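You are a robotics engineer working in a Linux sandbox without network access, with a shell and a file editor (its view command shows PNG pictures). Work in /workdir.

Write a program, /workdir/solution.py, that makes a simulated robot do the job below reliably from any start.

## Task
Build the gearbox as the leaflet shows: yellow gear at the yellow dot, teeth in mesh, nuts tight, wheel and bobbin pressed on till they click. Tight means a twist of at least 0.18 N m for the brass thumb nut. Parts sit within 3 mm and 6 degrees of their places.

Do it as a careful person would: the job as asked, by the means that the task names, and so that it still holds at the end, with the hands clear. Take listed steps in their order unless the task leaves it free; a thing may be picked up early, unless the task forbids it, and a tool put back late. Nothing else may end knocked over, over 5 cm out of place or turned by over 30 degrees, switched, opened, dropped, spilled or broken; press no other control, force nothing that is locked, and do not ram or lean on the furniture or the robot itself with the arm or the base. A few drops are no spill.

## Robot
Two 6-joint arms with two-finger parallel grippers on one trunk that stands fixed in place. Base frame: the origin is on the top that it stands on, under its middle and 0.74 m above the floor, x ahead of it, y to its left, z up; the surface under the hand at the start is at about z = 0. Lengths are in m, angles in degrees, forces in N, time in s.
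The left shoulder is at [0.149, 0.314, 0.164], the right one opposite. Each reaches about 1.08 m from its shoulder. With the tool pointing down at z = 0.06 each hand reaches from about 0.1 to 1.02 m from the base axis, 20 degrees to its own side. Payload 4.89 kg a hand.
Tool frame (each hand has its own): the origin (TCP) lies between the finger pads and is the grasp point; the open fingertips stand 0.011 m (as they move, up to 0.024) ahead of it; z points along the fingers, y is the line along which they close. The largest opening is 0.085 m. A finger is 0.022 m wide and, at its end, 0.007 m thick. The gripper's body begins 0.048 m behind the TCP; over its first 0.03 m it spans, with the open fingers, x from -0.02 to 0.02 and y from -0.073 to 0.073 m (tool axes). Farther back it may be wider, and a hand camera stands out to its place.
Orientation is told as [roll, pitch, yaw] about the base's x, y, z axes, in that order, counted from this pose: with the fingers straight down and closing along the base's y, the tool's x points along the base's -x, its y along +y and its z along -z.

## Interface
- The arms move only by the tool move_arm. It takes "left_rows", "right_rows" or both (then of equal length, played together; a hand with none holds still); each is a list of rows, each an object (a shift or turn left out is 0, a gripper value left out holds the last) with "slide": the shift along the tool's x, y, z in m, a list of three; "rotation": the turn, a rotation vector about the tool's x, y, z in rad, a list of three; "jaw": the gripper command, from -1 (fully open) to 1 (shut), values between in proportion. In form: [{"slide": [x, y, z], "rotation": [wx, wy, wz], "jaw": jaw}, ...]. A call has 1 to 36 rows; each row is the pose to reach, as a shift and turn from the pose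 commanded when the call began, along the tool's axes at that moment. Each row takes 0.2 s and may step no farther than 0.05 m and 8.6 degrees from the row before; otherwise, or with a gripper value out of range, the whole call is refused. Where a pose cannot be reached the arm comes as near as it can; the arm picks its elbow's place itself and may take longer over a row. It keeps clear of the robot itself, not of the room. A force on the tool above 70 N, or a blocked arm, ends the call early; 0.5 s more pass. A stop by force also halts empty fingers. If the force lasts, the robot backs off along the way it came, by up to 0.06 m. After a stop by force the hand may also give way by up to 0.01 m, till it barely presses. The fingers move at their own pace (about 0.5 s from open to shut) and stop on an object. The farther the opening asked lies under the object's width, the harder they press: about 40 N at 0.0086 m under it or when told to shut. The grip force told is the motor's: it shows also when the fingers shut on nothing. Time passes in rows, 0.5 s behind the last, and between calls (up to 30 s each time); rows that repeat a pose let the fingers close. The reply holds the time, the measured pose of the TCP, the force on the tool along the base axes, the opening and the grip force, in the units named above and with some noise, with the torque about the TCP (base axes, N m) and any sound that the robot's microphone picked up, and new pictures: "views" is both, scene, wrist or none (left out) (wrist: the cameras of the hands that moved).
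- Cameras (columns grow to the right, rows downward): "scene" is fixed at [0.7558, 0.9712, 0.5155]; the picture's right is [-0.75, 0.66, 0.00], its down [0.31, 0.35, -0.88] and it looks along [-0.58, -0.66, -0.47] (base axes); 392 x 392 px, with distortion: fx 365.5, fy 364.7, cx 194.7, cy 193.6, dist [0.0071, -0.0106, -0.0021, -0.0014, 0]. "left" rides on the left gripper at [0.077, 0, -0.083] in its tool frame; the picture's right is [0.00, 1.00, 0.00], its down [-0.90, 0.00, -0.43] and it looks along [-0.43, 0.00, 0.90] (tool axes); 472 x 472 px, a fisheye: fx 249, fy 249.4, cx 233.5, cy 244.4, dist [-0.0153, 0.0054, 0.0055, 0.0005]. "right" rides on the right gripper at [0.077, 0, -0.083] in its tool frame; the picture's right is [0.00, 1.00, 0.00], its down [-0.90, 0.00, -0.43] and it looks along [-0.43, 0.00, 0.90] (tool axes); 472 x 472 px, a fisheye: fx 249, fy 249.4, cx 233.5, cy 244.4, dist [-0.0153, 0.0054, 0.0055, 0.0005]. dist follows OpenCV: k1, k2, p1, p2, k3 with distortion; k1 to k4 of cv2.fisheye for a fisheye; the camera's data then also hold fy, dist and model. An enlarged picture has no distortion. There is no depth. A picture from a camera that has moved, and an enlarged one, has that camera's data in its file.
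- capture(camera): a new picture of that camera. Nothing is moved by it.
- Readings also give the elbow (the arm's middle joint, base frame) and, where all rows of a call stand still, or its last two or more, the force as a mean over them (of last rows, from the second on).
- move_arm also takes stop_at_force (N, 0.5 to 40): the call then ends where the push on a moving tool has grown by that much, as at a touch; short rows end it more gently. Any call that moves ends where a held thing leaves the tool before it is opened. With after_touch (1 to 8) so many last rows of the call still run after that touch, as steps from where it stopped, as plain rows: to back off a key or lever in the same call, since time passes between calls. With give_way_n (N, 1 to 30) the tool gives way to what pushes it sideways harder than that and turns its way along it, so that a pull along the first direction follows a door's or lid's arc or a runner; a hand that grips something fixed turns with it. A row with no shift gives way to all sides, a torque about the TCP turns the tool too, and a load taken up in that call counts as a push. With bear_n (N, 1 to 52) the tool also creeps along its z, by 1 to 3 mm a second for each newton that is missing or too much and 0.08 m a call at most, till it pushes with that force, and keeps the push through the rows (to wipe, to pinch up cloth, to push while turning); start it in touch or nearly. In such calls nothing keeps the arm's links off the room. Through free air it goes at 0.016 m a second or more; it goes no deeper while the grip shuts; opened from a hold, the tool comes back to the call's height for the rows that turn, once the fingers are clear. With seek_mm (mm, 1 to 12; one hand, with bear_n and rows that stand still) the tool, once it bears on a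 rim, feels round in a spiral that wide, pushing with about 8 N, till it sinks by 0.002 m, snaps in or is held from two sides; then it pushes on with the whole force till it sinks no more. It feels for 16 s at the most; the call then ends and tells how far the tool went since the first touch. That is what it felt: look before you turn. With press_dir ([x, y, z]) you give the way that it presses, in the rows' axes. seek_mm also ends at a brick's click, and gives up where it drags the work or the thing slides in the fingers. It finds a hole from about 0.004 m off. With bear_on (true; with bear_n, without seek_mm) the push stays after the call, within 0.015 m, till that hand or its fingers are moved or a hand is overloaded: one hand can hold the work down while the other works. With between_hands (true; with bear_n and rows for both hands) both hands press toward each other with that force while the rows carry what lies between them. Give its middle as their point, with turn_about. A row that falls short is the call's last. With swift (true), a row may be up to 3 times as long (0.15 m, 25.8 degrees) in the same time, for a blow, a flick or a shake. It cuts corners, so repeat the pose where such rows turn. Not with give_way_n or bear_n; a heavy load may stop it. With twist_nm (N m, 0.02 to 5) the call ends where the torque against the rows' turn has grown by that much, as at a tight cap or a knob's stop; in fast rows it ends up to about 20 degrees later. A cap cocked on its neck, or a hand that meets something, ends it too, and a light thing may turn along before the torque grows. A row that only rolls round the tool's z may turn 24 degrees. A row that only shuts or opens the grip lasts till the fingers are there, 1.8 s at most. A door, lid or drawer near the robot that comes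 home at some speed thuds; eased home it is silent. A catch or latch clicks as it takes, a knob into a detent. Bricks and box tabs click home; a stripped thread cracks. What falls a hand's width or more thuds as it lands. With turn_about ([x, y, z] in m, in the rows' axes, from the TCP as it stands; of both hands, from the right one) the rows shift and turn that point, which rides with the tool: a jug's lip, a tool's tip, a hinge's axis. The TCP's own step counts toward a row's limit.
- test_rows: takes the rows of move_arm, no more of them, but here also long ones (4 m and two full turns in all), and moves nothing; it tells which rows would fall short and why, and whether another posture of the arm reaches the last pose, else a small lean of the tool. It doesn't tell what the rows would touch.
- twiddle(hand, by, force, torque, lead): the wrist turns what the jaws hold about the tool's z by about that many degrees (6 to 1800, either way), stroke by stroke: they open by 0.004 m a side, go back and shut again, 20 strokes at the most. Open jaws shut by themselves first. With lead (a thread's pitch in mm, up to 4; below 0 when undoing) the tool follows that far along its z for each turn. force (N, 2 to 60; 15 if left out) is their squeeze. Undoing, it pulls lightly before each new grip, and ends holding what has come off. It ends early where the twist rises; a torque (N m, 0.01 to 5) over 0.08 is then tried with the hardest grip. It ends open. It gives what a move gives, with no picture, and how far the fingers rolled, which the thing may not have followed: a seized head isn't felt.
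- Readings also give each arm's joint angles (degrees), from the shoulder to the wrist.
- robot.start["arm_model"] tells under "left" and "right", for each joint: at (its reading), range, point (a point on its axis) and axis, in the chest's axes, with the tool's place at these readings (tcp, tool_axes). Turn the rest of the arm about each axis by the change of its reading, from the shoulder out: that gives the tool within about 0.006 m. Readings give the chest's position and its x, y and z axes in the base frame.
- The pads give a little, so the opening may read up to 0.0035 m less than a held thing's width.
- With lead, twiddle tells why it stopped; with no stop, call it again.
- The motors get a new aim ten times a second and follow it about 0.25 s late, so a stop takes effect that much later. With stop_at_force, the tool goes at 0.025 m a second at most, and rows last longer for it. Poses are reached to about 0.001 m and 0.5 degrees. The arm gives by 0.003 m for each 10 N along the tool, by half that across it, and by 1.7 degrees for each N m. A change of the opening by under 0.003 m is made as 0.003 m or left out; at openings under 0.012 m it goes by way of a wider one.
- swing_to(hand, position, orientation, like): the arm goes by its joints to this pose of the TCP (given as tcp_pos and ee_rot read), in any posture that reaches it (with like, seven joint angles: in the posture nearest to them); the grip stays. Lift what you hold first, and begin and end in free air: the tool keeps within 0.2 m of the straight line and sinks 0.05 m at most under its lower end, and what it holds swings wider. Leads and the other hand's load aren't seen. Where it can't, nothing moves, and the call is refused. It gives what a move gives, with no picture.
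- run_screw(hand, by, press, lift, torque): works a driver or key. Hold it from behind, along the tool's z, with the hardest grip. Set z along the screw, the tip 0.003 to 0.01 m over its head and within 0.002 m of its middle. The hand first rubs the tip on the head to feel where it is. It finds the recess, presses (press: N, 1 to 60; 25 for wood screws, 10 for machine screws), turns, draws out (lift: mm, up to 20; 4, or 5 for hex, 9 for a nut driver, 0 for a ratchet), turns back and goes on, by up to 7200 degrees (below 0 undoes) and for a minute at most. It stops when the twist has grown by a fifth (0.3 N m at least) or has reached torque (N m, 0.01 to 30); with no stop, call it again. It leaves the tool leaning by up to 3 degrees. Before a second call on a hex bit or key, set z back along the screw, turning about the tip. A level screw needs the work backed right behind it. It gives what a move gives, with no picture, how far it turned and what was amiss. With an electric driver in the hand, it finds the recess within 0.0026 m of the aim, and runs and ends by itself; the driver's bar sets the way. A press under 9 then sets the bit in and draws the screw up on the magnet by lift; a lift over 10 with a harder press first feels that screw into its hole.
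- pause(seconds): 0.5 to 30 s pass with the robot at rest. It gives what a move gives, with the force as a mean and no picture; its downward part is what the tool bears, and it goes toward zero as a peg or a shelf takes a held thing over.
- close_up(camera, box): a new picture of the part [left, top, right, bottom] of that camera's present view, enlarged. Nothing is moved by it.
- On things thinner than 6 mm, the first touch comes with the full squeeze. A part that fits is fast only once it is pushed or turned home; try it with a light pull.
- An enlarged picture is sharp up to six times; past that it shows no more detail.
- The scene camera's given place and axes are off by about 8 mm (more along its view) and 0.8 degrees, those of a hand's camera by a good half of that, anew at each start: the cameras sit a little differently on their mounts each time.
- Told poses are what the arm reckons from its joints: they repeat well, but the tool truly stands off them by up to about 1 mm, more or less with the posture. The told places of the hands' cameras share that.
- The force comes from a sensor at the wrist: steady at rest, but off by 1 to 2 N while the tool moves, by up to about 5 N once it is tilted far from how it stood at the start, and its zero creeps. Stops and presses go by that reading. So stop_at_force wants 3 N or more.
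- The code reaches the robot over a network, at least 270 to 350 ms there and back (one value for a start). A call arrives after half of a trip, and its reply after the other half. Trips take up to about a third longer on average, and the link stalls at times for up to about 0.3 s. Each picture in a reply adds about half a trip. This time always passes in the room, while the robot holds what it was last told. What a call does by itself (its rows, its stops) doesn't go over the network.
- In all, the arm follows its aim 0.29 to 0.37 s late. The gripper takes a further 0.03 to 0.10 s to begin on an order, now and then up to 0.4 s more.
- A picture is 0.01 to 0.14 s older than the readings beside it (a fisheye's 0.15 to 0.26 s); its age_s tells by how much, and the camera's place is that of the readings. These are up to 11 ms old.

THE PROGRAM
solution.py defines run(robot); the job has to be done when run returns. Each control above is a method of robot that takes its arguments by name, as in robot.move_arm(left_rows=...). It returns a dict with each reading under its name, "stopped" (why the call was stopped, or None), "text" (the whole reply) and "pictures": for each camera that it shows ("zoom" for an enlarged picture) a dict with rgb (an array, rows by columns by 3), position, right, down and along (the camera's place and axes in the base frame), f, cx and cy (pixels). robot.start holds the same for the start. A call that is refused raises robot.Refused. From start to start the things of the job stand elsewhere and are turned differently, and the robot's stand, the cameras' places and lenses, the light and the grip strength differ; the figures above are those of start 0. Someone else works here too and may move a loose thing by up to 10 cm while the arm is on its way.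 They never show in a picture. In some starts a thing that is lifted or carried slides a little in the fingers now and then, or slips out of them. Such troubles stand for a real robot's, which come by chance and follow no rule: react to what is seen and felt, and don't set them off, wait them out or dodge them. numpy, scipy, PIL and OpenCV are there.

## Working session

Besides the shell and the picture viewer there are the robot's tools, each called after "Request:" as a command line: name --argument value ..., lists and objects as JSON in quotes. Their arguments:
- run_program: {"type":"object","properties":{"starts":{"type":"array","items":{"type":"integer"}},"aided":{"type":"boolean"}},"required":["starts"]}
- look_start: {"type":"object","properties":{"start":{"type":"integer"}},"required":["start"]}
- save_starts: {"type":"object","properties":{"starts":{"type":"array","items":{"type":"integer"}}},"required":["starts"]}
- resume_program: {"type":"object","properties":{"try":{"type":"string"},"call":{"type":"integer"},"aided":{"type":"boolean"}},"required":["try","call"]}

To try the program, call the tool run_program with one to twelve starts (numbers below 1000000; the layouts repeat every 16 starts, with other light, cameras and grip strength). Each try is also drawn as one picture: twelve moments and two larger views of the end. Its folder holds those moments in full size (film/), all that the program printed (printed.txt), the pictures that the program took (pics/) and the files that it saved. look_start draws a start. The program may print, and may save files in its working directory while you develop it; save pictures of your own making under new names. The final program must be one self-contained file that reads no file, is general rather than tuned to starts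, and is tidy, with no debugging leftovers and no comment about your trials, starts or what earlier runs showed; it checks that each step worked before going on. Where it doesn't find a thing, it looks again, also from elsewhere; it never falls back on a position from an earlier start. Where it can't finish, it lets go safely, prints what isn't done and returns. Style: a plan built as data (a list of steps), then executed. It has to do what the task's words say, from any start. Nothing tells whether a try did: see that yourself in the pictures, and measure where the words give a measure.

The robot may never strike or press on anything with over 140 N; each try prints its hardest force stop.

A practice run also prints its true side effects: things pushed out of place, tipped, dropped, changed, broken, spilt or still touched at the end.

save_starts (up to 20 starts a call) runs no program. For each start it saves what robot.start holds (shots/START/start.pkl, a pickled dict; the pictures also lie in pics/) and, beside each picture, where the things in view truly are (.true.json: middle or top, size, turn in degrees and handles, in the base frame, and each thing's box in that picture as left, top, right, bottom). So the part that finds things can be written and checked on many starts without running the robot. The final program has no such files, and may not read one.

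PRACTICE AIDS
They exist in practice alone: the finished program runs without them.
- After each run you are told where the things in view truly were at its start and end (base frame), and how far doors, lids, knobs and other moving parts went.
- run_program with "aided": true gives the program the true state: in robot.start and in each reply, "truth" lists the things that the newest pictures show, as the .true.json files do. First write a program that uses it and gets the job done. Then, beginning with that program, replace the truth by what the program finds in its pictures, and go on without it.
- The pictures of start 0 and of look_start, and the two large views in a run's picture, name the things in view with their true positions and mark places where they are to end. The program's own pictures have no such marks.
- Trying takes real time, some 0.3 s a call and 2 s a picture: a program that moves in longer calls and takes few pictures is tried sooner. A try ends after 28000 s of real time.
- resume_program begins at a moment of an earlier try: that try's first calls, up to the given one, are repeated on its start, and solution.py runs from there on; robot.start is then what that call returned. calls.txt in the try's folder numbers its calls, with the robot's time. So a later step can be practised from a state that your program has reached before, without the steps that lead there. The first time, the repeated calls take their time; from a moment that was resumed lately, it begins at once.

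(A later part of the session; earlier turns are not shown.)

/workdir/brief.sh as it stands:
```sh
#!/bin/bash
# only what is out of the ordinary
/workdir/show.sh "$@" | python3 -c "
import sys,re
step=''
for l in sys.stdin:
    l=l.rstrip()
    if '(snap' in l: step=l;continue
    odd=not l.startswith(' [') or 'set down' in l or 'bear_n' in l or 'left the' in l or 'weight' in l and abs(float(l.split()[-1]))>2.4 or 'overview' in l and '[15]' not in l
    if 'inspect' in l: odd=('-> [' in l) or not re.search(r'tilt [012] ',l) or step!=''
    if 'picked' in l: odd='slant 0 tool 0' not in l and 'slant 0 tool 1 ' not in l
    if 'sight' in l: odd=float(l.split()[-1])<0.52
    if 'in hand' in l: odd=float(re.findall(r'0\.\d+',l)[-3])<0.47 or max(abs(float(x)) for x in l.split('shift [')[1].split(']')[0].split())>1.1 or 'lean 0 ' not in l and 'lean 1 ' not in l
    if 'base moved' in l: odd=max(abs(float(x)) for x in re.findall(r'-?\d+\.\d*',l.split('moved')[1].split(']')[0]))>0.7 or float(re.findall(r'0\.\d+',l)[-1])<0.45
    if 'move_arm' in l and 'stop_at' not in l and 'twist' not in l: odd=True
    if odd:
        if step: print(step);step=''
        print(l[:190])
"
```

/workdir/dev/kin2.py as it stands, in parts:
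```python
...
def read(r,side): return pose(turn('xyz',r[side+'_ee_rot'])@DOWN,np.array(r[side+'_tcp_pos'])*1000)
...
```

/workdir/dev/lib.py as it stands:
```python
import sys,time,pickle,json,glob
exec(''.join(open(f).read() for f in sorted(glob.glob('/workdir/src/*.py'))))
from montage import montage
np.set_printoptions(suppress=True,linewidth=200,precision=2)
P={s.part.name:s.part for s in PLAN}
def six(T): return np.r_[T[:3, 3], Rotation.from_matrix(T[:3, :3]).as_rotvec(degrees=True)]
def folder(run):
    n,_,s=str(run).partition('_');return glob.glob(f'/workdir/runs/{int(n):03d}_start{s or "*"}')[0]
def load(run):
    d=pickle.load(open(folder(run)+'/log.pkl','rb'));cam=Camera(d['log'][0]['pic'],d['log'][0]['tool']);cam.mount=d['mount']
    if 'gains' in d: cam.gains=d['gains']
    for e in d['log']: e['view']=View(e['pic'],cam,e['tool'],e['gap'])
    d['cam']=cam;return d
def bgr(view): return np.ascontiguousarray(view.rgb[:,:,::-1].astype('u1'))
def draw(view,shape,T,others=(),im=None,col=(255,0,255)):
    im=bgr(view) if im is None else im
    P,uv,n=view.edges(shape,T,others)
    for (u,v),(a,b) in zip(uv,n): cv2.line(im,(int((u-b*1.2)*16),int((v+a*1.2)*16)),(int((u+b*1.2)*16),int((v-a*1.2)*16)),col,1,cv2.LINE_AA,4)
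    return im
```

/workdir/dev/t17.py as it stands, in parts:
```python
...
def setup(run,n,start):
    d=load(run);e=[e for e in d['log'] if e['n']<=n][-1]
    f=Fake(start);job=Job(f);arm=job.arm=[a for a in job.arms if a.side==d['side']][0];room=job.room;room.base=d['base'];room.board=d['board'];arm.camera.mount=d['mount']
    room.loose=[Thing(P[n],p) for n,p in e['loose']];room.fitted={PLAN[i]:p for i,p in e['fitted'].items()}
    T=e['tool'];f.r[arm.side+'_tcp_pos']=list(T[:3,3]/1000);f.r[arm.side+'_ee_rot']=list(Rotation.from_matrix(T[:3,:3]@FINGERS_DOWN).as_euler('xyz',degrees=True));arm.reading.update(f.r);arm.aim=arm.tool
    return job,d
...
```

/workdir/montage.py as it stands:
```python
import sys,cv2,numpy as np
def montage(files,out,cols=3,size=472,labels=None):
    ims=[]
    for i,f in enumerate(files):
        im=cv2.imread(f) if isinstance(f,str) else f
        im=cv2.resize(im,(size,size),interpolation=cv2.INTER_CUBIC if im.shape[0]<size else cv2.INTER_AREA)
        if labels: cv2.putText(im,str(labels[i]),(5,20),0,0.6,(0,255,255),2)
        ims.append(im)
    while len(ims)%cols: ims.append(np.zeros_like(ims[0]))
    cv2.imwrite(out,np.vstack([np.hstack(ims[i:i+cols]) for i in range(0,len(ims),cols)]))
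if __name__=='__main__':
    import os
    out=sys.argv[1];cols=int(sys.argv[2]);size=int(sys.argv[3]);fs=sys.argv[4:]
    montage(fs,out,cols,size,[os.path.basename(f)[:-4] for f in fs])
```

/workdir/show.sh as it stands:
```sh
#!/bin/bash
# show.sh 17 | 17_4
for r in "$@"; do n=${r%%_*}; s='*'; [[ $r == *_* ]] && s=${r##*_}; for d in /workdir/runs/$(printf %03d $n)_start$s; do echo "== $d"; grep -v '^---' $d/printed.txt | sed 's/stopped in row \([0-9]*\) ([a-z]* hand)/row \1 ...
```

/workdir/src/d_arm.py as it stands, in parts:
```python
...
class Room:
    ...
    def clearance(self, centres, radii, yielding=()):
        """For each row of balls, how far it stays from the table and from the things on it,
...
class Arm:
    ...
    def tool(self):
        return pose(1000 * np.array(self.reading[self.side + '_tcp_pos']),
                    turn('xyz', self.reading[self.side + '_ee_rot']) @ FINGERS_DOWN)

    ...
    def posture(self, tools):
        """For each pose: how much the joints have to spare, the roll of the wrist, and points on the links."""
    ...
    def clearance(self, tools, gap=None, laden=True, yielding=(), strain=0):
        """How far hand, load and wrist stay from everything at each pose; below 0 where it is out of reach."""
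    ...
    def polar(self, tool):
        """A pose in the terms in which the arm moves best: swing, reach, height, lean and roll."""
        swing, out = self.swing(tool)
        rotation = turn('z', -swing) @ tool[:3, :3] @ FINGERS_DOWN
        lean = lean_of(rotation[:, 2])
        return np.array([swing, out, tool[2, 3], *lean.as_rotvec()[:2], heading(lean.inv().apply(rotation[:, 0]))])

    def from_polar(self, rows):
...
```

Request:
run_program --starts '[48,49,53,54,55,57,61,62]'

```text
start 48: the program did not end by itself; ended at 310 s after 144 calls; force stops 0; side effects: none; picture: runs/021_start48/film.png
truly, at the start (base frame, m): steel axle middle [0.552, 0.417, 0.048], turned -135.0 degrees; steel axle middle [0.52, 0.385, 0.048], turned -135.0 degrees; steel axle middle [0.488, 0.354, 0.048], turned -135.0 degrees; small yellow gear middle [0.428, 0.4, 0.044], turned -135.0 degrees; blue double gear middle [0.216, 0.103, 0.027], turned -135.0 degrees; white spacer middle [0.18, 0.166, 0.02], turned -135.0 degrees; white spacer middle [0.433, 0.584, 0.006], turned 27.0 degrees; large red gear middle [0.098, 0.048, 0.038], turned 135.0 degrees; teal bridge bar middle [0.357, 0.223, 0.03], turned -135.0 degrees; brass thumb nut middle [0.351, 0.462, 0.022], turned -62.0 degrees; brass thumb nut middle [0.104, 0.186, 0.022], turned -167.0 degrees; black hand wheel middle [0.488, 0.46, 0.023], turned -135.0 degrees; green bobbin middle [0.166, 0.025, 0.029], turned -135.0 degrees; gearbox leaflet middle [0.514, 0.121, 0.133], turned -139.0 degrees; gearbox kit board middle [0.308, 0.272, 0.015], turned -135.0 degrees; gearbox base middle [0.283, 0.297, 0.052], turned -135.0 degrees
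truly, at the end (base frame, m): steel axle middle [0.32, 0.334, 0.048], turned -75.0 degrees; steel axle middle [0.257, 0.27, 0.048], turned -149.0 degrees; steel axle middle [0.289, 0.302, 0.048], turned -135.0 degrees; small yellow gear middle [0.428, 0.4, 0.044], turned -135.0 degrees; blue double gear middle [0.289, 0.302, 0.043], turned -99.0 degrees; white spacer middle [0.257, 0.27, 0.036], turned -104.0 degrees; white spacer middle [0.433, 0.584, 0.006], turned 27.0 degrees; large red gear middle [0.098, 0.048, 0.038], turned 135.0 degrees; teal bridge bar middle [0.357, 0.223, 0.03], turned -135.0 degrees; brass thumb nut middle [0.351, 0.462, 0.022], turned -62.0 degrees; brass thumb nut middle [0.104, 0.186, 0.022], turned -167.0 degrees; black hand wheel middle [0.488, 0.46, 0.023], turned -135.0 degrees; green bobbin middle [0.166, 0.025, 0.029], turned -135.0 degrees; gearbox base middle [0.283, 0.297, 0.052], turned -135.0 degrees; gearbox kit board middle [0.308, 0.272, 0.015], turned -135.0 degrees; gearbox leaflet middle [0.514, 0.121, 0.133], turned -139.0 degrees
103.] blue double gear -> blue double gear [215.7 102.4  27.3] tilt 0 [0.66]
  [41] inspect [168.  25.] green bobbin -> green bobbin [166.1  24.5  29. ] tilt 0 [0.77]
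  [45] inspect [427. 400.] small yellow gear -> small yellow gear [428.  399.4  43.8] tilt 0 [0.68, 0.16]
  [49] inspect [102. 187.] brass thumb nut -> brass thumb nut [103.9 185.5  21.6] tilt 0 [0.76]
  [54] inspect [349. 464.] brass thumb nut -> brass thumb nut [352.2 461.7  20.6] tilt 0 [0.65]
  [58] inspect [552. 417.] steel axle -> steel axle [551.8 417.   47.9] tilt 0 [0.69]
  [62] inspect [520. 385.] steel axle -> steel axle [520.1 385.1  48.2] tilt 0 [0.69]
  [66] inspect [488. 353.] steel axle -> steel axle [488.  353.1  47.9] tilt 0 [0.7]
  [70] inspect [488. 460.] black hand wheel -> black hand wheel [488.1 459.5  22.9] tilt 0 [0.74]
  [74] inspect [180. 167.] white spacer -> white spacer [180.3 165.8  19.9] tilt 0 [0.89]
  [79] inspect [431. 586.] white spacer -> white spacer [433.  584.1   6. ] tilt 0 [0.92]
axle at the yellow dot (snap 79, t 183)
  [85] picked steel axle slant 0 tool 0 middle [-0.1 -0.  32.3] gap 9.9
  [87] in hand: tool 0 lean 1 shift [ 0.4  0.1 -0.1] turn [ 0.1  0.5 -0. ] [0.63, 0.63, 0.63]
  [89] lowered [-0.3  0.1 -0.3]
  [92] sight [ 0.  -0.3  0.2] spin -0 support 0.70
middle axle (snap 92, t 209)
  [98] picked steel axle slant 0 tool 0 middle [ 0.2 -0.6 32. ] gap 9.9
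  [100] in hand: tool 0 lean 0 shift [-0.   1.  -0.1] turn [-0.4  0.3 -0. ] [0.67, 0.66, 0.51]
  [102] lowered [-0.6  0.4 -0.3]
  [105] sight [ 0.1 -0.   0.5] spin 0 support 0.74
far axle (snap 105, t 233)
  [111] picked steel axle slant 0 tool 0 middle [-0.7  0.2 32.7] gap 9.9
  [113] in hand: tool 0 lean 0 shift [ 0.2 -0.1  0. ] turn [0.1 0.3 0. ] [0.67, 0.68, 0.67]
  [115] lowered [ 0.5 -0.  -0. ]
  [118] sight [ 0.2  0.  -0.5] spin -0 support 0.80
spacer on the far axle (snap 118, t 257)
  [124] picked white spacer slant 0 tool 0 middle [ 0.1  0.1 20.2] gap 17.6
  [126] in hand: tool 0 lean 0 shift [-0.1  0.1  0.2] turn [-0.1 -0.5 -0. ] [0.65, 0.66, 0.62]
  [128] lowered [-0.5  0.2 -0.4]
  [131] sight [-0.1  0.1  0.6] spin -0 support 0.96
blue gear on the middle axle (snap 131, t 282)
  [137] picked blue double gear slant 0 tool 0 middle [-0.1 -0.3 24. ] gap 33.6
  [139] in hand: tool 0 lean 1 shift [-0.6  0.4 -0.3] turn [ 0.1 -0.8  0. ] [0.61, 0.61, 0.6]
  [141] lowered [-0.7  0.3  0.5]
  [144] sight [-0.1  0.1  1.7] spin -0 support 0.65
red gear in mesh on the far axle (snap 144, t 309)

start 49: the simulator could not run this start; take another

start 53: the program ran to its end; ended at 416 s after 87 calls; force stops 0; side effects: none; picture: runs/021_start53/film.png
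truly, at the start (base frame, m): steel axle middle [0.148, -0.014, 0.048], turned -45.0 degrees; steel axle middle [0.18, -0.046, 0.048], turned -45.0 degrees; steel axle middle [0.212, -0.078, 0.048], turned -45.0 degrees; small yellow gear middle [0.166, -0.138, 0.044], turned -45.0 degrees; blue double gear middle [0.463, -0.35, 0.027], turned -45.0 degrees; white spacer middle [0.322, -0.503, 0.006], turned 64.0 degrees; white spacer middle [0.043, -0.176, 0.006], turned -77.0 degrees; large red gear middle [0.468, -0.454, 0.038], turned -45.0 degrees; teal bridge bar middle [0.343, -0.209, 0.03], turned -45.0 degrees; brass thumb nut middle [0.1, -0.192, 0.022], turned -35.0 degrees; brass thumb nut middle [0.387, -0.448, 0.022], turned 73.0 degrees; black hand wheel middle [0.106, -0.078, 0.023], turned -45.0 degrees; green bobbin middle [0.541, -0.399, 0.029], turned -45.0 degrees; gearbox leaflet middle [0.437, -0.025, 0.133], turned -47.0 degrees; gearbox base middle [0.269, -0.283, 0.052], turned -45.0 degrees; gearbox kit board middle [0.293, -0.258, 0.015], turned -45.0 degrees
truly, at the end (base frame, m): steel axle middle [0.148, -0.014, 0.048], turned -45.0 degrees; steel axle middle [0.18, -0.046, 0.048], turned -45.0 degrees; steel axle middle [0.212, -0.078, 0.048], turned -45.0 degrees; small yellow gear middle [0.166, -0.138, 0.044], turned -45.0 degrees; blue double gear middle [0.463, -0.35, 0.027], turned -45.0 degrees; white spacer middle [0.322, -0.503, 0.006], turned 64.0 degrees; white spacer middle [0.043, -0.176, 0.006], turned -77.0 degrees; large red gear middle [0.468, -0.454, 0.038], turned -45.0 degrees; teal bridge bar middle [0.343, -0.209, 0.03], turned -45.0 degrees; brass thumb nut middle [0.1, -0.192, 0.022], turned -35.0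 degrees; brass thumb nut middle [0.387, -0.448, 0.022], turned 73.0 degrees; black hand wheel middle [0.106, -0.078, 0.023], turned -45.0 degrees; green bobbin middle [0.541, -0.399, 0.029], turned -45.0 degrees; gearbox base middle [0.269, -0.283, 0.052], turned -45.0 degrees; gearbox kit board middle [0.293, -0.258, 0.015], turned -45.0 degrees
----------------------------------------------------------------------------------------------------------------------------------------------------------------------------------------------------------------------------------------------------------------------------------------------------------------------------------------------------------------------------------------------------------------------------------------------------------------------------------------------------------------------------------------------------------------------------------------------------------------------------------------------------------------------------------------------------------------------------------------------------------------------------------------------------------------------------------------------------------------------------------------------------------------------------------------------------------------------------------------------------------------------------------------------------------------------------------------------------------------------------------------------------------------------------------------------------------------------------------------------------------------------------------------------------------------------------------------------------------------------------------------------------------------------------------------------------------------------------------------------------------------------------------------------------------------------------------------------------------------------------------------------------------------------------------------------------------------------------------------------------------------------------------------------------------------------------------------------------------------------------------------------------------------------------------------------------------------------------------------------------------------------------------------------------------------------------------------------------------------------------------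-----------------------------------------------------------------------------------------------------------------------------------------------------------------------------------------------------------------------------------------------------------------------------------------------------------------------------------------------------------------------------------------------------------------------------------------------------------------

start 54: the program ran to its end; ended at 1104 s after 365 calls; force stops 0; side effects: none; picture: runs/021_start54/film.png
truly, at the start (base frame, m): steel axle middle [0.148, -0.014, 0.048], turned -45.0 degrees; steel axle middle [0.18, -0.046, 0.048], turned -45.0 degrees; steel axle middle [0.212, -0.078, 0.048], turned -45.0 degrees; small yellow gear middle [0.166, -0.138, 0.044], turned -45.0 degrees; blue double gear middle [0.463, -0.35, 0.027], turned -45.0 degrees; white spacer middle [0.331, -0.516, 0.006], turned 173.0 degrees; white spacer middle [0.061, -0.163, 0.02], turned -1.0 degrees; large red gear middle [0.468, -0.454, 0.038], turned -45.0 degrees; teal bridge bar middle [0.343, -0.209, 0.03], turned -45.0 degrees; brass thumb nut middle [0.107, -0.207, 0.022], turned 13.0 degrees; brass thumb nut middle [0.38, -0.476, 0.022], turned 106.0 degrees; black hand wheel middle [0.106, -0.078, 0.023], turned -45.0 degrees; green bobbin middle [0.541, -0.399, 0.029], turned -45.0 degrees; gearbox leaflet middle [0.451, -0.068, 0.133], turned -43.0 degrees; gearbox kit board middle [0.293, -0.258, 0.015], turned -45.0 degrees; gearbox base middle [0.269, -0.283, 0.052], turned -45.0 degrees
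truly, at the end (base frame, m): steel axle middle [0.295, -0.309, 0.048], turned -104.0 degrees; steel axle middle [0.263, -0.277, 0.048], turned -90.0 degrees; steel axle middle [0.232, -0.245, 0.048], turned -135.0 degrees; small yellow gear middle [0.232, -0.245, 0.06], turned -81.0 degrees; blue double gear middle [0.263, -0.278, 0.043], turned -45.0 degrees; white spacer middle [0.295, -0.309, 0.036], turned 131.0 degrees; white spacer middle [0.263, -0.278, 0.062], turned -46.0 degrees; large red gear middle [0.295, -0.309, 0.066], turned -27.0 degrees; teal bridge bar middle [0.268, -0.283, 0.073], turned -45.0 degrees; brass thumb nut middle [0.198, -0.212, 0.085], turned -28.0 degrees; brass thumb nut middle [0.339, -0.353, 0.085], turned 105.0 degrees; black hand wheel middle [0.232, -0.245, 0.088], turned -75.0 degrees; green bobbin middle [0.295, -0.309, 0.094], turned -45.0 degrees; gearbox base middle [0.269, -0.283, 0.052], turned -45.0 degrees
-------------------------------------------------------------------------------------------------------------------------------------------------------------------------------------------------------------------------------------------------------------------------------------------------------------------------------------------------------------------------------------------------------------------------------------------------------------------------------------------------------------------------------------------------------------------------------------------------------------------------------------------------------------------------------------------------------------------------------------------------------------------------------------------------------------------------------------------------------------------------------------------------------------------------------------------------------------------------------------------------------------------------------------------------------------------------------------------------------------------------------------------------------------------------------------------------------------------------------------------------------------------------------------------------------------------------------------------------------------------------------------------------------------------------------------------------------------------------------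--------------------------------------------------------------------------------------------------------------------------------------------------------------------------------------------------------------------------------------------------------------------------------------------------------------------------------------------------------------------------------------------------------------------------------------------------------------------------------------------------------------------------------------------------------------------------------------------------------------------------------------------------------------------------------------------------------------------------------------------------------------------------------------------------------------------------------------------------------------------------------------------------------------------------------------------------------------------------------------------------------------------------------------------------------------------------------------------------------------------

start 55: the program ran to its end; ended at 1044 s after 349 calls; force stops 0; side effects: none; picture: runs/021_start55/film.png
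truly, at the start (base frame, m): steel axle middle [0.148, -0.014, 0.048], turned -45.0 degrees; steel axle middle [0.18, -0.046, 0.048], turned -45.0 degrees; steel axle middle [0.212, -0.078, 0.048], turned -45.0 degrees; small yellow gear middle [0.166, -0.138, 0.044], turned -45.0 degrees; blue double gear middle [0.463, -0.35, 0.027], turned -45.0 degrees; white spacer middle [0.381, -0.416, 0.02], turned -9.0 degrees; white spacer middle [0.042, -0.132, 0.02], turned -157.0 degrees; large red gear middle [0.44, -0.475, 0.038], turned -145.0 degrees; teal bridge bar middle [0.343, -0.209, 0.03], turned -45.0 degrees; brass thumb nut middle [0.07, -0.189, 0.022], turned 70.0 degrees; brass thumb nut middle [0.382, -0.517, 0.012], turned -163.0 degrees; black hand wheel middle [0.106, -0.078, 0.023], turned -45.0 degrees; green bobbin middle [0.541, -0.399, 0.029], turned -45.0 degrees; gearbox leaflet middle [0.394, 0.001, 0.133], turned -36.0 degrees; gearbox base middle [0.269, -0.283, 0.052], turned -45.0 degrees; gearbox kit board middle [0.294, -0.258, 0.015], turned -45.0 degrees
truly, at the end (base frame, m): steel axle middle [0.232, -0.245, 0.048], turned -59.0 degrees; steel axle middle [0.296, -0.309, 0.048], turned -90.0 degrees; steel axle middle [0.264, -0.277, 0.048], turned -77.0 degrees; small yellow gear middle [0.232, -0.245, 0.06], turned -81.0 degrees; blue double gear middle [0.264, -0.277, 0.043], turned -46.0 degrees; white spacer middle [0.296, -0.309, 0.036], turned 6.0 degrees; large red gear middle [0.295, -0.309, 0.066], turned -117.0 degrees; teal bridge bar middle [0.269, -0.283, 0.073], turned -45.0 degrees; brass thumb nut middle [0.198, -0.212, 0.085], turned 26.0 degrees; brass thumb nut middle [0.34, -0.353, 0.085], turned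 -60.0 degrees; black hand wheel middle [0.232, -0.245, 0.088], turned -75.0 degrees; green bobbin middle [0.295, -0.309, 0.094], turned -45.0 degrees; gearbox base middle [0.269, -0.283, 0.052], turned -45.0 degrees
-----------------------------------------------------------------------------------------------------------------------------------------------------------------------------------------------------------------------------------------------------------------------------------------------------------------------------------------------------------------------------------------------------------------------------------------------------------------------------------------------------------------------------------------------------------------------------------------------------------------------------------------------------------------------------------------------------------------------------------------------------------------------------------------------------------------------------------------------------------------------------------------------------------------------------------------------------------------------------------------------------------------------------------------------------------------------------------------------------------------------------------------------------------------------------------------------------------------------------------------------------------------------------------------------------------------------------------------------------------------------------------------------------------------------------------------------------------------------------------------------------------------------------------------------------------------------------------------------------------------------------------------------------------------------------------------------------------------------------------------------------------------------------------------------------------------------------------------------------------------------------------------------------------------------------------------------------------------------------------------------------------------------------------------------------------------------------------------------------------------------------------------------------------------------------------------------------------------------------------------------------------------------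----------------------------------------------------------------------------------------------------------------------------------------------------------------------------------------------------------------------------------------------------------------------------------------------------------------------------

start 57: the program ran to its end; ended at 1115 s after 353 calls; force stops 0; side effects: none; picture: runs/021_start57/film.png
truly, at the start (base frame, m): steel axle middle [0.552, 0.417, 0.048], turned -135.0 degrees; steel axle middle [0.52, 0.385, 0.048], turned -135.0 degrees; steel axle middle [0.488, 0.354, 0.048], turned -135.0 degrees; small yellow gear middle [0.428, 0.4, 0.044], turned -135.0 degrees; blue double gear middle [0.216, 0.103, 0.027], turned -135.0 degrees; white spacer middle [0.1, 0.262, 0.006], turned -169.0 degrees; white spacer middle [0.431, 0.582, 0.006], turned -78.0 degrees; large red gear middle [0.112, 0.098, 0.038], turned -135.0 degrees; teal bridge bar middle [0.357, 0.223, 0.03], turned -135.0 degrees; brass thumb nut middle [0.397, 0.435, 0.022], turned 91.0 degrees; brass thumb nut middle [0.057, 0.194, 0.01], turned -103.0 degrees; black hand wheel middle [0.488, 0.46, 0.023], turned -135.0 degrees; green bobbin middle [0.166, 0.025, 0.029], turned -135.0 degrees; gearbox leaflet middle [0.421, 0.029, 0.133], turned -138.0 degrees; gearbox kit board middle [0.308, 0.272, 0.015], turned -135.0 degrees; gearbox base middle [0.283, 0.297, 0.052], turned -135.0 degrees
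truly, at the end (base frame, m): steel axle middle [0.288, 0.302, 0.048], turned -136.0 degrees; blue double gear middle [0.288, 0.303, 0.043], turned -136.0 degrees; white spacer middle [0.256, 0.27, 0.036], turned 117.0 degrees; large red gear middle [0.256, 0.27, 0.066], turned -81.0 degrees; teal bridge bar middle [0.283, 0.297, 0.073], turned -135.0 degrees; brass thumb nut middle [0.354, 0.367, 0.085], turned 47.0 degrees; brass thumb nut middle [0.212, 0.227, 0.085], turned -30.0 degrees; black hand wheel middle [0.32, 0.334, 0.088], turned -180.0 degrees; green bobbin middle [0.256, 0.27, 0.094], turned -135.0 degrees; gearbox base middle [0.283, 0.297, 0.052], turned -135.0 degrees; gearbox kit board middle [0.308, 0.272, 0.015], turned -135.0 degrees
-------------------------------------------------------------------------------------------------------------------------------------------------------------------------------------------------------------------------------------------------------------------------------------------------------------------------------------------------------------------------------------------------------------------------------------------------------------------------------------------------------------------------------------------------------------------------------------------------------------------------------------------------------------------------------------------------------------------------------------------------------------------------------------------------------------------------------------------------------------------------------------------------------------------------------------------------------------------------------------------------------------------------------------------------------------------------------------------------------------------------------------------------------------------------------------------------------------------------------------------------------------------------------------------------------------------------------------------------------------------------------------------------------------------------------------------------------------------------------------------------------------------------------------------------------------------------------------------------------------------------------------------------------------------------------------------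--------------------------------------------------------------------------------------------------------------------------------------------------------------------------------------------------------------------------------------------------------------------------------------------------------------------------------------------------------------------------------------------------------------------------------------------------------------------------------------------------------------------------------------------------------------------------------------------------------------------------------------------------------------------------------------------------------------------------------------------------------------------------------------------------------------------------------------------------------------------------------------------------------

start 61: the program ran to its end; ended at 1178 s after 421 calls; force stops 0; side effects: none; picture: runs/021_start61/film.png
truly, at the start (base frame, m): steel axle middle [0.552, 0.417, 0.048], turned -135.0 degrees; steel axle middle [0.52, 0.385, 0.048], turned -135.0 degrees; steel axle middle [0.488, 0.354, 0.048], turned -135.0 degrees; small yellow gear middle [0.428, 0.4, 0.044], turned -135.0 degrees; blue double gear middle [0.259, 0.082, 0.027], turned -119.0 degrees; white spacer middle [0.1, 0.247, 0.009], turned -136.0 degrees; white spacer middle [0.423, 0.595, 0.006], turned -6.0 degrees; large red gear middle [0.112, 0.098, 0.038], turned -135.0 degrees; teal bridge bar middle [0.357, 0.223, 0.03], turned -135.0 degrees; brass thumb nut middle [0.382, 0.462, 0.022], turned -108.0 degrees; brass thumb nut middle [0.038, 0.212, 0.008], turned 39.0 degrees; black hand wheel middle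 [0.488, 0.46, 0.023], turned -135.0 degrees; green bobbin middle [0.166, 0.025, 0.029], turned -135.0 degrees; gearbox leaflet middle [0.528, 0.127, 0.133], turned -134.0 degrees; gearbox base middle [0.283, 0.297, 0.052], turned -135.0 degrees; gearbox kit board middle [0.308, 0.272, 0.015], turned -135.0 degrees
truly, at the end (base frame, m): steel axle middle [0.288, 0.302, 0.048], turned -135.0 degrees; small yellow gear middle [0.32, 0.334, 0.06], turned -172.0 degrees; blue double gear middle [0.288, 0.302, 0.043], turned -63.0 degrees; white spacer middle [0.288, 0.302, 0.062], turned -35.0 degrees; large red gear middle [0.256, 0.27, 0.066], turned -80.0 degrees; teal bridge bar middle [0.283, 0.297, 0.073], turned -135.0 degrees; brass thumb nut middle [0.353, 0.367, 0.085], turned -162.0 degrees; brass thumb nut middle [0.212, 0.226, 0.085], turned -46.0 degrees; black hand wheel middle [0.32, 0.334, 0.088], turned -179.0 degrees; green bobbin middle [0.256, 0.27, 0.094], turned -135.0 degrees; gearbox base middle [0.283, 0.296, 0.052], turned -135.0 degrees; gearbox kit board middle [0.307, 0.272, 0.015], turned -135.0 degrees
---------------------------------------------------------------------------------------------------------------------------------------------------------------------------------------------------------------------------------------------------------------------------------------------------------------------------------------------------------------------------------------------------------------------------------------------------------------------------------------------------------------------------------------------------------------------------------------------------------------------------------------------------------------------------------------------------------------------------------------------------------------------------------------------------------------------------------------------------------------------------------------------------------------------------------------------------------------------------------------------------------------------------------------------------------------------------------------------------------------------------------------------------------------------------------------------------------------------------------------------------------------------------------------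------------------------------------------------------------------------------------------------------------------------------------------------------------------------------------------------------------------------------------------------------------------------------------------------------------------------------------------------------------------------------------------------------------------------------------------------------------------------------------------------------------------------------------------------------------------------------------------------------------------------------------------------------------------------------------------------------------------------------------------------------------------------------------------------------------------------------------------------------------------------------------------------------------------------------------------------------------------------------------------------------------------------------------------------------------------------------------------------------------------------------------------------------------------------------------------------------------------------------------------------------------------------------------------------------------

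start 62: the program ran to its end; ended at 1108 s after 392 calls; force stops 0; side effects: none; picture: runs/021_start62/film.png
truly, at the start (base frame, m): steel axle middle [0.148, -0.014, 0.048], turned -45.0 degrees; steel axle middle [0.18, -0.046, 0.048], turned -45.0 degrees; steel axle middle [0.212, -0.078, 0.048], turned -45.0 degrees; small yellow gear middle [0.166, -0.138, 0.044], turned -45.0 degrees; blue double gear middle [0.463, -0.35, 0.027], turned -45.0 degrees; white spacer middle [0.365, -0.519, 0.006], turned -9.0 degrees; white spacer middle [0.023, -0.139, 0.02], turned -175.0 degrees; large red gear middle [0.503, -0.519, 0.031], turned 48.0 degrees; teal bridge bar middle [0.343, -0.209, 0.03], turned -45.0 degrees; brass thumb nut middle [0.117, -0.198, 0.022], turned 122.0 degrees; brass thumb nut middle [0.305, -0.49, 0.008], turned 158.0 degrees; black hand wheel middle [0.106, -0.078, 0.023], turned -45.0 degrees; green bobbin middle [0.541, -0.399, 0.029], turned -45.0 degrees; gearbox leaflet middle [0.442, -0.022, 0.133], turned -45.0 degrees; gearbox kit board middle [0.293, -0.258, 0.015], turned -45.0 degrees; gearbox base middle [0.269, -0.283, 0.052], turned -45.0 degrees
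truly, at the end (base frame, m): steel axle middle [0.295, -0.311, 0.048], turned -102.0 degrees; steel axle middle [0.263, -0.279, 0.048], turned -90.0 degrees; steel axle middle [0.232, -0.247, 0.048], turned -76.0 degrees; small yellow gear middle [0.232, -0.247, 0.06], turned -111.0 degrees; blue double gear middle [0.263, -0.279, 0.043], turned -50.0 degrees; white spacer middle [0.295, -0.311, 0.036], turned 68.0 degrees; white spacer middle [0.263, -0.279, 0.062], turned 120.0 degrees; large red gear middle [0.295, -0.311, 0.066], turned 49.0 degrees; teal bridge bar middle [0.268, -0.284, 0.073], turned -45.0 degrees; brass thumb nut middle [0.198, -0.214, 0.085], turned 39.0 degrees; brass thumb nut middle [0.339, -0.355, 0.085], turned -147.0 degrees; black hand wheel middle [0.232, -0.247, 0.088], turned -76.0 degrees; green bobbin middle [0.295, -0.311, 0.094], turned -46.0 degrees; gearbox base middle [0.269, -0.285, 0.052], turned -45.0 degrees
---------------------------------------------------------------------------------------------------------------------------------------------------------------------------------------------------------------------------------------------------------------------------------------------------------------------------------------------------------------------------------------------------------------------------------------------------------------------------------------------------------------------------------------------------------------------------------------------------------------------------------------------------------------------------------------------------------------------------------------------------------------------------------------------------------------------------------------------------------------------------------------------------------------------------------------------------------------------------------------------------------------------------------------------------------------------------------------------------------------------------------------------------------------------------------------------------------------------------------------------------------------------------------------------------------------------------------------------------------------------------------------------------------------------------------------------------------------------------------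------------------------------------------------------------------------------------------------------------------------------------------------------------------------------------------------------------------------------------------------------------------------------------------------------------------------------------------------------------------------------------------------------------------------------------------------------------------------------------------------------------------------------------------------------------------------------------------------------------------------------------------------------------------------------------------------------------------------------------------------------------------------------------------------------------------------------------------------------------------------------------------------------------------------------------------------------------------------------------------------------------------------------------------------------------------------------------------------------------------
```

```bash
cd /workdir; ls runs/021_start48; tail -5 runs/021_start48/calls.txt | cut -c1-300; tail -5 runs/021_start48/printed.txt | cut -c1-200; ./show.sh 21_53 | cut -c1-200 | head -70
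```

```text
calls.txt
film
film.png
pics
printed.txt
snaps.pkl
solution.py
140 301.5 s move_arm
141 305.4 s move_arm
142 306.8 s move_arm
143 309.2 s move_arm
144 309.6 s close_up
  [137] picked blue double gear slant 0 tool 0 middle [-0.1 -0.3 24. ] gap 33.6
  [139] in hand: tool 0 lean 1 shift [-0.6  0.4 -0.3] turn [ 0.1 -0.8  0. ] [0.61, 0.61, 0.6]
  [141] lowered [-0.7  0.3  0.5]
  [144] sight [-0.1  0.1  1.7] spin -0 support 0.65
red gear in mesh on the far axle (snap 144, t 309)
== /workdir/runs/021_start53
 [15] base [ 268.8 -282.7 29.9 0. 0. -45. ] mount [ 80.9 -1.2 -88.3 -20.3 -20. 88.5]
 [15] overview (20, 90)
 [29] inspect [ 345. -208.] teal bridge bar -> teal bridge bar [ 342.9 -208.3 29.6] tilt 0 [0.76]
 [33] inspect [ 468. -454.] large red gear -> large red gear [ 468.4 -453.7 38. ] tilt 0 [0.67]
 [37] inspect [ 462. -351.] blue double gear -> blue double gear [ 463.4 -349.8 27.2] tilt 0 [0.63]
 [41] inspect [ 542. -397.] green bobbin -> green bobbin [ 541.4 -399.5 28.8] tilt 0 [0.81]
 [46] inspect [ 166. -138.] small yellow gear -> small yellow gear [ 166.5 -137.7 43.4] tilt 0 [0.73, 0.28]
 [50] inspect [ 101. -195.] brass thumb nut -> brass thumb nut [ 100.6 -192.2 22.4] tilt 0 [0.82]
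 [54] inspect [ 387. -448.] brass thumb nut -> brass thumb nut [ 387.3 -447.8 21.9] tilt 0 [0.73]
 [58] inspect [149. -14.] steel axle -> steel axle [148.6 -14.1 48. ] tilt 0 [0.78]
 [62] inspect [180. -46.] steel axle -> steel axle [180.8 -46.1 47.6] tilt 0 [0.71]
 [66] inspect [212. -78.] steel axle -> steel axle [212.5 -77.7 47.8] tilt 0 [0.65]
 [70] inspect [106. -76.] black hand wheel -> black hand wheel [106.4 -77.5 22.9] tilt 0 [0.8]
 [74] inspect [ 320. -505.] white spacer -> white spacer [ 322.1 -502.5 5.5] tilt 0 [0.91]
 [78] inspect [ 42. -177.] white spacer -> white spacer [ 42.9 -176. 5.8] tilt 0 [0.85]
axle at the yellow dot (snap 78, t 181)
axle at the yellow dot: there is no free way to where the hand is needed
axle at the yellow dot: the camera cannot be brought to where it is needed
axle at the yellow dot: the camera cannot be brought to where it is needed
axle at the yellow dot: the camera cannot be brought to where it is needed
axle at the yellow dot: the camera cannot be brought to where it is needed
axle at the yellow dot: the camera cannot be brought to where it is needed
axle at the yellow dot: the camera cannot be brought to where it is needed
axle at the yellow dot: the camera cannot be brought to where it is needed
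Stopped: gave up after 8 tries
Not done: axle at the yellow dot, middle axle, far axle, spacer on the far axle, blue gear on the middle axle, red gear in mesh on the far axle, yellow gear in mesh at the yellow dot, spacer on the bl
```

```bash
cd /workdir; ./brief.sh 21_54 21_55 21_57 21_61 21_62
```

```text
== /workdir/runs/021_start54
 [75] overview (-120, 0)
spacer on the far axle (snap 129, t 320)
spacer on the far axle: the white spacer is no longer where it was seen
 [137] inspect [ 331. -516.] white spacer -> [0.02, 0.02]
 [137] overview (20, 90)
 [158] picked white spacer slant 5 tool 5 middle [-6.3 -0.3 21. ] gap 17.5
nut tight at the yellow dot (snap 230, t 531)
nut tight at the yellow dot: the brass thumb nut slipped out of the fingers
 [248] picked brass thumb nut slant 10 tool 10 middle [ 6.4 0. 19.3] gap 24.8
 [248] set down
hand wheel clicked onto the yellow gear (snap 339, t 1048)
 [351] move_arm {'bear_n': 13} {'stopped': None} gap 33.5 tool [-52. 0.7 76.9]
The gearbox is built.
== /workdir/runs/021_start55
 [50] inspect [ 381. -519.] brass thumb nut -> brass thumb nut [ 382.4 -517.1 12.4] tilt 63 [0.35, 0.73]
axle at the yellow dot (snap 80, t 196)
axle at the yellow dot: there is no free way to where the hand is needed
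nut tight at the yellow dot (snap 203, t 455)
 [209] picked brass thumb nut slant 10 tool 10 middle [ 6.5 0.2 18.5] gap 25.9
 [209] set down
far nut tight (snap 250, t 694)
 [257] picked brass thumb nut slant 40 tool 23 middle [-7.7 -0.2 21.1] gap 25.9
 [257] set down
 [259] in hand: tool 30 lean 10 shift [-3.5 0.3 5. ] turn [ 0. -0. -0.] [0.73, 0.89, 0.91]
bobbin clicked onto the red gear (snap 297, t 936)
 [309] move_arm {'bear_n': 13} {'stopped': None} gap 37.3 tool [37.7 0.6 74.6]
hand wheel clicked onto the yellow gear (snap 327, t 998)
The gearbox is built.
== /workdir/runs/021_start57
 [53] inspect [ 56. 195.] brass thumb nut -> brass thumb nut [ 57.4 193.2 9.3] tilt 44 [0.49, 0.77]
 [63] inspect [488. 460.] steel axle -> [0.11, 0.19]
 [67] inspect [101. 261.] steel axle -> [0.27, 0.28]
 [71] inspect [432. 579.] steel axle -> [0.13, 0.28]
 [76] inspect [ 85. 234.] steel axle -> [0.13, 0.26]
 [88] overview (-120, 0)
spacer on the far axle (snap 148, t 396)
 [154] picked white spacer slant 20 tool 20 middle [ 5.8 -0.4 21.4] gap 18.1
far nut tight (snap 259, t 774)
 [266] picked brass thumb nut slant 55 tool 11 middle [-7.8 0.2 18.4] gap 26.0
 [266] set down
 [268] in hand: tool 45 lean 9 shift [-4. -0.5 5.5] turn [ 0. 0.7 -0. ] [0.6, 0.78, 0.81]
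 [275] inspect [-62. 189.] brass thumb nut -> brass thumb nut [-52.1 183.7 11.8] tilt 43 [0.36, 0.7]
 [281] picked brass thumb nut slant 0 tool 43 middle [-0. -0.4 20. ] gap 26.0
bobbin clicked onto the red gear (snap 306, t 1017)
 [318] move_arm {'bear_n': 13} {'stopped': None} gap 37.2 tool [36.2 1.1 74.8]
hand wheel clicked onto the yellow gear (snap 330, t 1066)
The gearbox is built.
== /workdir/runs/021_start61
 [49] inspect [456. 494.] brass thumb nut -> [0.0, 0.0]
 [54] inspect [ 37. 211.] brass thumb nut -> brass thumb nut [ 37.6 211.8 8.4] tilt 180 [0.71]
 [79] inspect [ 95. 250.] white spacer -> white spacer [ 99.6 247.4 8.7] tilt 89 [0.28, 0.78]
spacer on the far axle (snap 123, t 264)
 [129] picked white spacer slant 60 tool 30 middle [ 0. 0.2 23.2] gap 18.2
 [129] set down
 [131] in hand: tool 35 lean 25 shift [-1.2 -0.1 0.9] turn [ 0. 0.6 -0. ] [0.67, 0.78, 0.79]
red gear in mesh on the far axle (snap 165, t 350)
 [173] in hand: tool 0 lean 1 shift [-0.2 0.3 3.9] turn [ 0.1 -0.7 -0.1] [0.38, 0.59, 0.51]
far nut tight (snap 250, t 654)
 [256] picked brass thumb nut slant 130 tool 50 middle [-4.3 -0. 21.1] gap 26.1
 [256] set down
 [259] in hand: tool 40 lean 90 shift [0.2 0.2 0.3] turn [-0. -0. 0.] [0.77, 0.8, 0.82]
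 [266] inspect [-61. 188.] brass thumb nut -> brass thumb nut [-61.3 188. 12.6] tilt 90 [0.3, 0.68]
 [272] picked brass thumb nut slant 55 tool 35 middle [ 1.9 -0.4 22.5] gap 26.1
 [272] set down
far nut tight: the brass thumb nut slipped out of the fingers
 [279] inspect [-61. 188.] brass thumb nut -> [0.0, 0.0]
 [279] overview (20, 90)
 [295] inspect [ 47. 138.] brass thumb nut -> [0.06, 0.2]
 [299] inspect [420. 463.] brass thumb nut -> [0.0, 0.0]
 [299] overview (-120, 0)
 [316] inspect [ 48. 148.] brass thumb nut -> [0.0, 0.0]
 [320] inspect [119. 215.] brass thumb nut -> [0.02, 0.1]
 [324] inspect [-200. 239.] brass thumb nut -> brass thumb nut [-194. 235.3 13.1] tilt 90 [0.36, 0.73]
 [330] picked brass thumb nut slant 55 tool 35 middle [ 2.5 0.4 22.3] gap 26.1
 [330] set down
 [333] in hand: tool 45 lean 10 shift [ 0.1 0. -0.1] turn [ 0.3 -0. -0. ] [0.72, 0.7, 0.71]
bobbin clicked onto the red gear (snap 371, t 1082)
 [383] move_arm {'bear_n': 13} {'stopped': None} gap 37.3 tool [37.8 0.8 74.7]
hand wheel clicked onto the yellow gear (snap 395, t 1128)
 [406] sight [-0.1 -0.2 11.7] spin -0 support 0.21
 [407] move_arm {'bear_n': 13} {'stopped': None} gap 33.7 tool [-52.7 0.5 75.8]
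The gearbox is built.
== /workdir/runs/021_start62
 [33] inspect [ 501. -516.] large red gear -> large red gear [ 504.4 -519. 31.6] tilt 16 [0.19, 0.63]
 [49] inspect [266. -97.] brass thumb nut -> [0.0, 0.0]
 [53] inspect [ 501. -326.] brass thumb nut -> [0.07, 0.0]
 [57] inspect [ 98. -156.] brass thumb nut -> [0.0, 0.02]
 [82] overview (-120, 0)
 [97] inspect [ 305. -491.] brass thumb nut -> brass thumb nut [ 306.5 -491.1 8.3] tilt 180 [0.77]
red gear in mesh on the far axle (snap 166, t 360)
 [172] picked large red gear slant 0 tool 16 middle [-0. -0.3 26.2] gap 18.0
yellow gear in mesh at the yellow dot (snap 179, t 386)
yellow gear in mesh at the yellow dot: the small yellow gear slipped out of the fingers
nut tight at the yellow dot (snap 230, t 482)
 [236] picked brass thumb nut slant 5 tool 5 middle [ 5.6 0.1 19.7] gap 24.8
far nut tight (snap 262, t 692)
 [269] picked brass thumb nut slant 135 tool 45 middle [ 4.4 0.5 20.8] gap 25.6
 [269] set down
 [272] in hand: tool 45 lean 91 shift [-0. -0.3 -0.1] turn [-0. -0.2 -0. ] [0.74, 0.75, 0.73]
 [279] inspect [ 350. -598.] brass thumb nut -> brass thumb nut [ 348. -598.6 12.1] tilt 89 [0.34, 0.67]
 [285] picked brass thumb nut slant 65 tool 24 middle [-5.6 0.1 22.1] gap 25.9
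 [285] set down
 [288] in hand: tool 55 lean 11 shift [-0.5 0.2 0.2] turn [ 0. -0.6 -0. ] [0.81, 0.82, 0.77]
bobbin clicked onto the red gear (snap 326, t 965)
 [338] move_arm {'bear_n': 13} {'stopped': None} gap 37.1 tool [38.7 0.6 81.8]
 [340] move_arm {'bear_n': 9, 'seek_mm': 2.5} {'stopped': 'row 6: it sank and bears again, or is held from two sides'} gap 37.1 tool [39.4 -1.3 74.9]
 [349] base moved [ 1.3 -1.1 0.1] [0.63, 0.63]
hand wheel clicked onto the yellow gear (snap 358, t 1033)
 [369] sight [ 0.5 -0.5 11.6] spin -0 support 0.24
 [370] move_arm {'bear_n': 13} {'stopped': None} gap 33.5 tool [-52.4 0.7 83.2]
 [372] move_arm {'bear_n': 9, 'seek_mm': 2.5} {'stopped': 'row 6: it sank and bears again, or is held from two sides'} gap 33.5 tool [-54.5 -2.6 77.5]
The gearbox is built.
```

```bash
cd /workdir; dmesg 2>/dev/null | tail -3; free -m; cat /sys/fs/cgroup/memory.events /sys/fs/cgroup/memory.max /sys/fs/cgroup/memory.peak 2>/dev/null; cat > dev/t28.py <<'E'
exec(open('dev/lib.py').read())
ims=[];lab=[]
for run,n in (('21_55',259),('21_57',268),('21_61',131),('21_62',288)):
    d=load(run);e=[e for e in d['log'] if e['n']==n][0];print(e['tool'][2,:3])
    ims.insert(len(ims)//2,bgr(e['view']));lab.insert(len(lab)//2,e['n']);ims.append(draw(e['view'],P[e['load'][0]],e['tool']@e['load'][1]));lab.append(e['n'])
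montage(ims,'pics/a.png',4,400,lab)
E
rm -f pics/a.png; python3 dev/t28.py; ./show.sh 21_57 | sed -n 9,22p | cut -c1-150
```

```text
               total        used        free      shared  buff/cache   available
Mem:            3984         331        3397          13         479        3652
Swap:              0           0           0
[ 0.5   0.   -0.87]
[ 0.71  0.   -0.71]
[-0.57 -0.   -0.82]
[ 0.82  0.   -0.58]
 [49] inspect [396. 435.] brass thumb nut -> brass thumb nut [397.3 434.8 22.4] tilt 0 [0.77]
 [53] inspect [ 56. 195.] brass thumb nut -> brass thumb nut [ 57.4 193.2 9.3] tilt 44 [0.49, 0.77]
 [59] inspect [488. 354.] steel axle -> steel axle [488.3 353.5 48.5] tilt 0 [0.7]
 [63] inspect [488. 460.] steel axle -> [0.11, 0.19]
 [67] inspect [101. 261.] steel axle -> [0.27, 0.28]
 [71] inspect [432. 579.] steel axle -> [0.13, 0.28]
 [76] inspect [ 85. 234.] steel axle -> [0.13, 0.26]
 [80] inspect [489. 460.] black hand wheel -> black hand wheel [488.1 459.7 23.3] tilt 0 [0.73]
 [84] inspect [ 98. 264.] white spacer -> white spacer [100.7 261.6 6.9] tilt 0 [0.86]
 [88] inspect [430. 583.] white spacer -> white spacer [431.2 582. 6.9] tilt 0 [0.9]
 [88] overview (-120, 0)
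 [105] inspect [552. 417.] steel axle -> steel axle [551.8 417.1 48.8] tilt 0 [0.71]
 [109] inspect [520. 385.] steel axle -> steel axle [519.8 385.5 48.8] tilt 0 [0.6, 0.64]
axle at the yellow dot (snap 109, t 319)
```

View /workdir/pics/a.png

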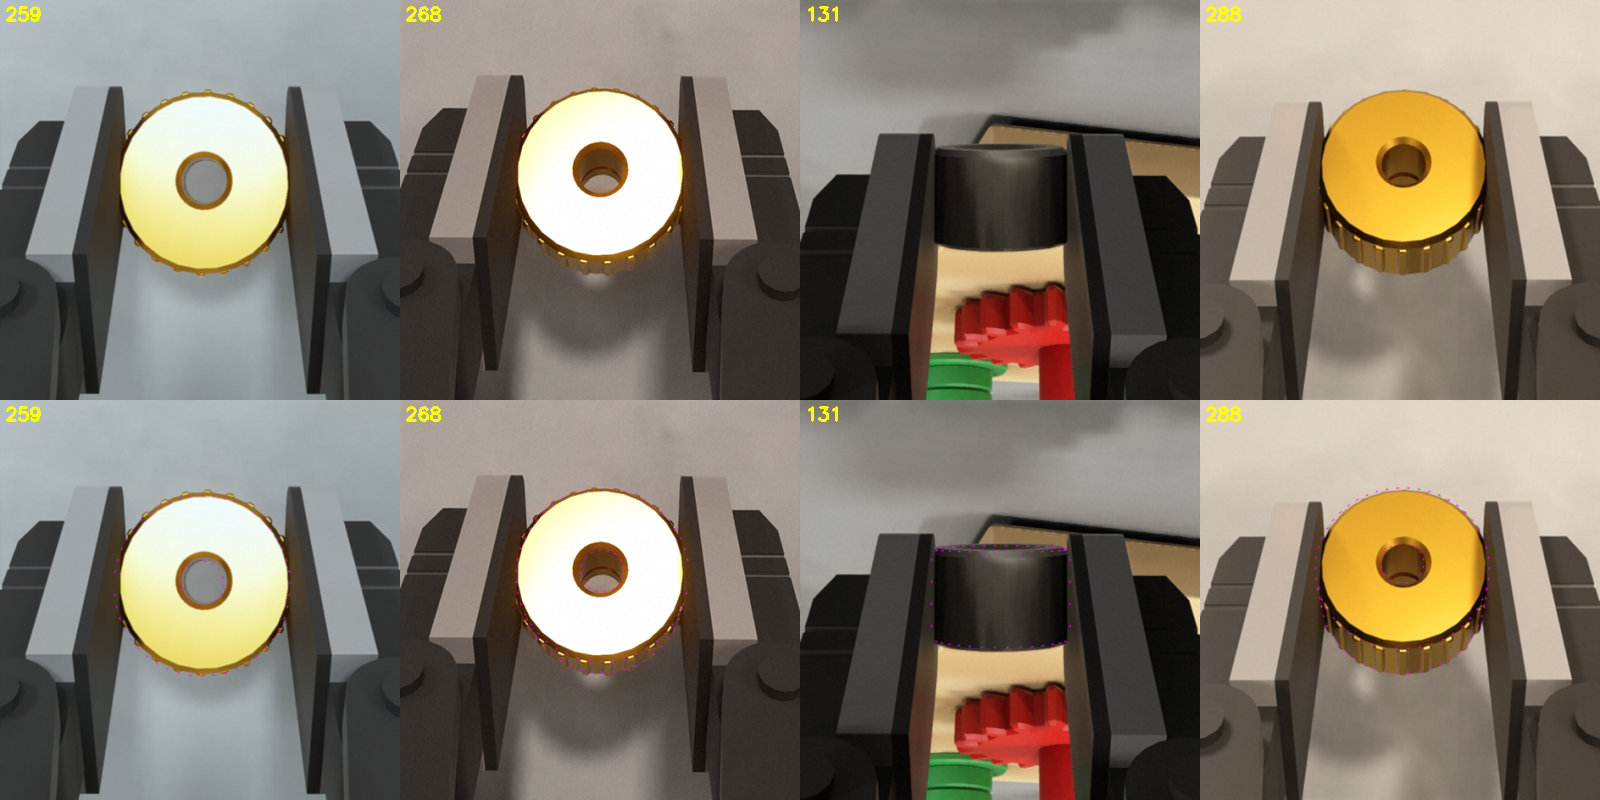

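```bash
cd /workdir; cat > dev/t29.py <<'E'
exec(open('dev/t17.py').read().split("if __name__=='__main__':\n  for a")[0])
for run,n,st in (('21_53',78,5),('21_55',80,7),('21_57',53,9)):
    job,d=setup(run,n,st);arm=job.arm
    arm.reading[arm.side+'_finger_gap']=0.085
    print(run,arm.tool[:3,3],arm.polar(arm.tool),'spare',arm.posture(arm.tool[None])[0],'clear',arm.clearance(arm.tool[None],strain=9))
    for up in (0,1):
      for h in (0,20,50,100,200):
        p=arm.polar(arm.tool);p[2]+=h
        if up:p[3:5]=0
        T=arm.from_polar(p[None]);print(up,h,arm.posture(T)[0],arm.clearance(T,strain=90),end='; ')
      print()
E
ls shots; python3 dev/t29.py
```

```text
0
1
10
11
12
13
14
15
2
3
4
5
6
7
8
21_53 [  -8.5 -164.6   70.5] [105.13 343.14  70.5   -0.6    0.35  59.67] spare [48.93] clear [23.3]
0 0 [48.93] [23.3]; 0 20 [45.95] [28.36]; 0 50 [42.06] [41.12]; 0 100 [37.04] [41.54]; 0 200 [31.61] [44.24]; 
1 0 [45.11] [10.94]; 1 20 [42.36] [16.58]; 1 50 [38.83] [25.82]; 1 100 [34.39] [50.51]; 1 200 [29.97] [40.24]; 
21_55 [  -9.9 -146.3   97.3] [108.71 291.55  97.3   -0.7    0.04  86.32] spare [41.22] clear [26.2]
0 0 [41.22] [26.2]; 0 20 [37.63] [35.35]; 0 50 [33.1] [44.76]; 0 100 [27.62] [43.39]; 0 200 [22.43] [44.41]; 
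1 0 [32.85] [79.49]; 1 20 [30.41] [86.6]; 1 50 [27.45] [95.09]; 1 100 [24.11] [105.46]; 1 200 [21.86] [98.65]; Traceback (most recent call last):
  File "/workdir/dev/t29.py", line 3, in <module>
    job,d=setup(run,n,st);arm=job.arm
          ~~~~~^^^^^^^^^^
  File "<string>", line 5, in setup
  File "<string>", line 7, in __init__
FileNotFoundError: [Errno 2] No such file or directory: '/workdir/shots/9/start.pkl'
```

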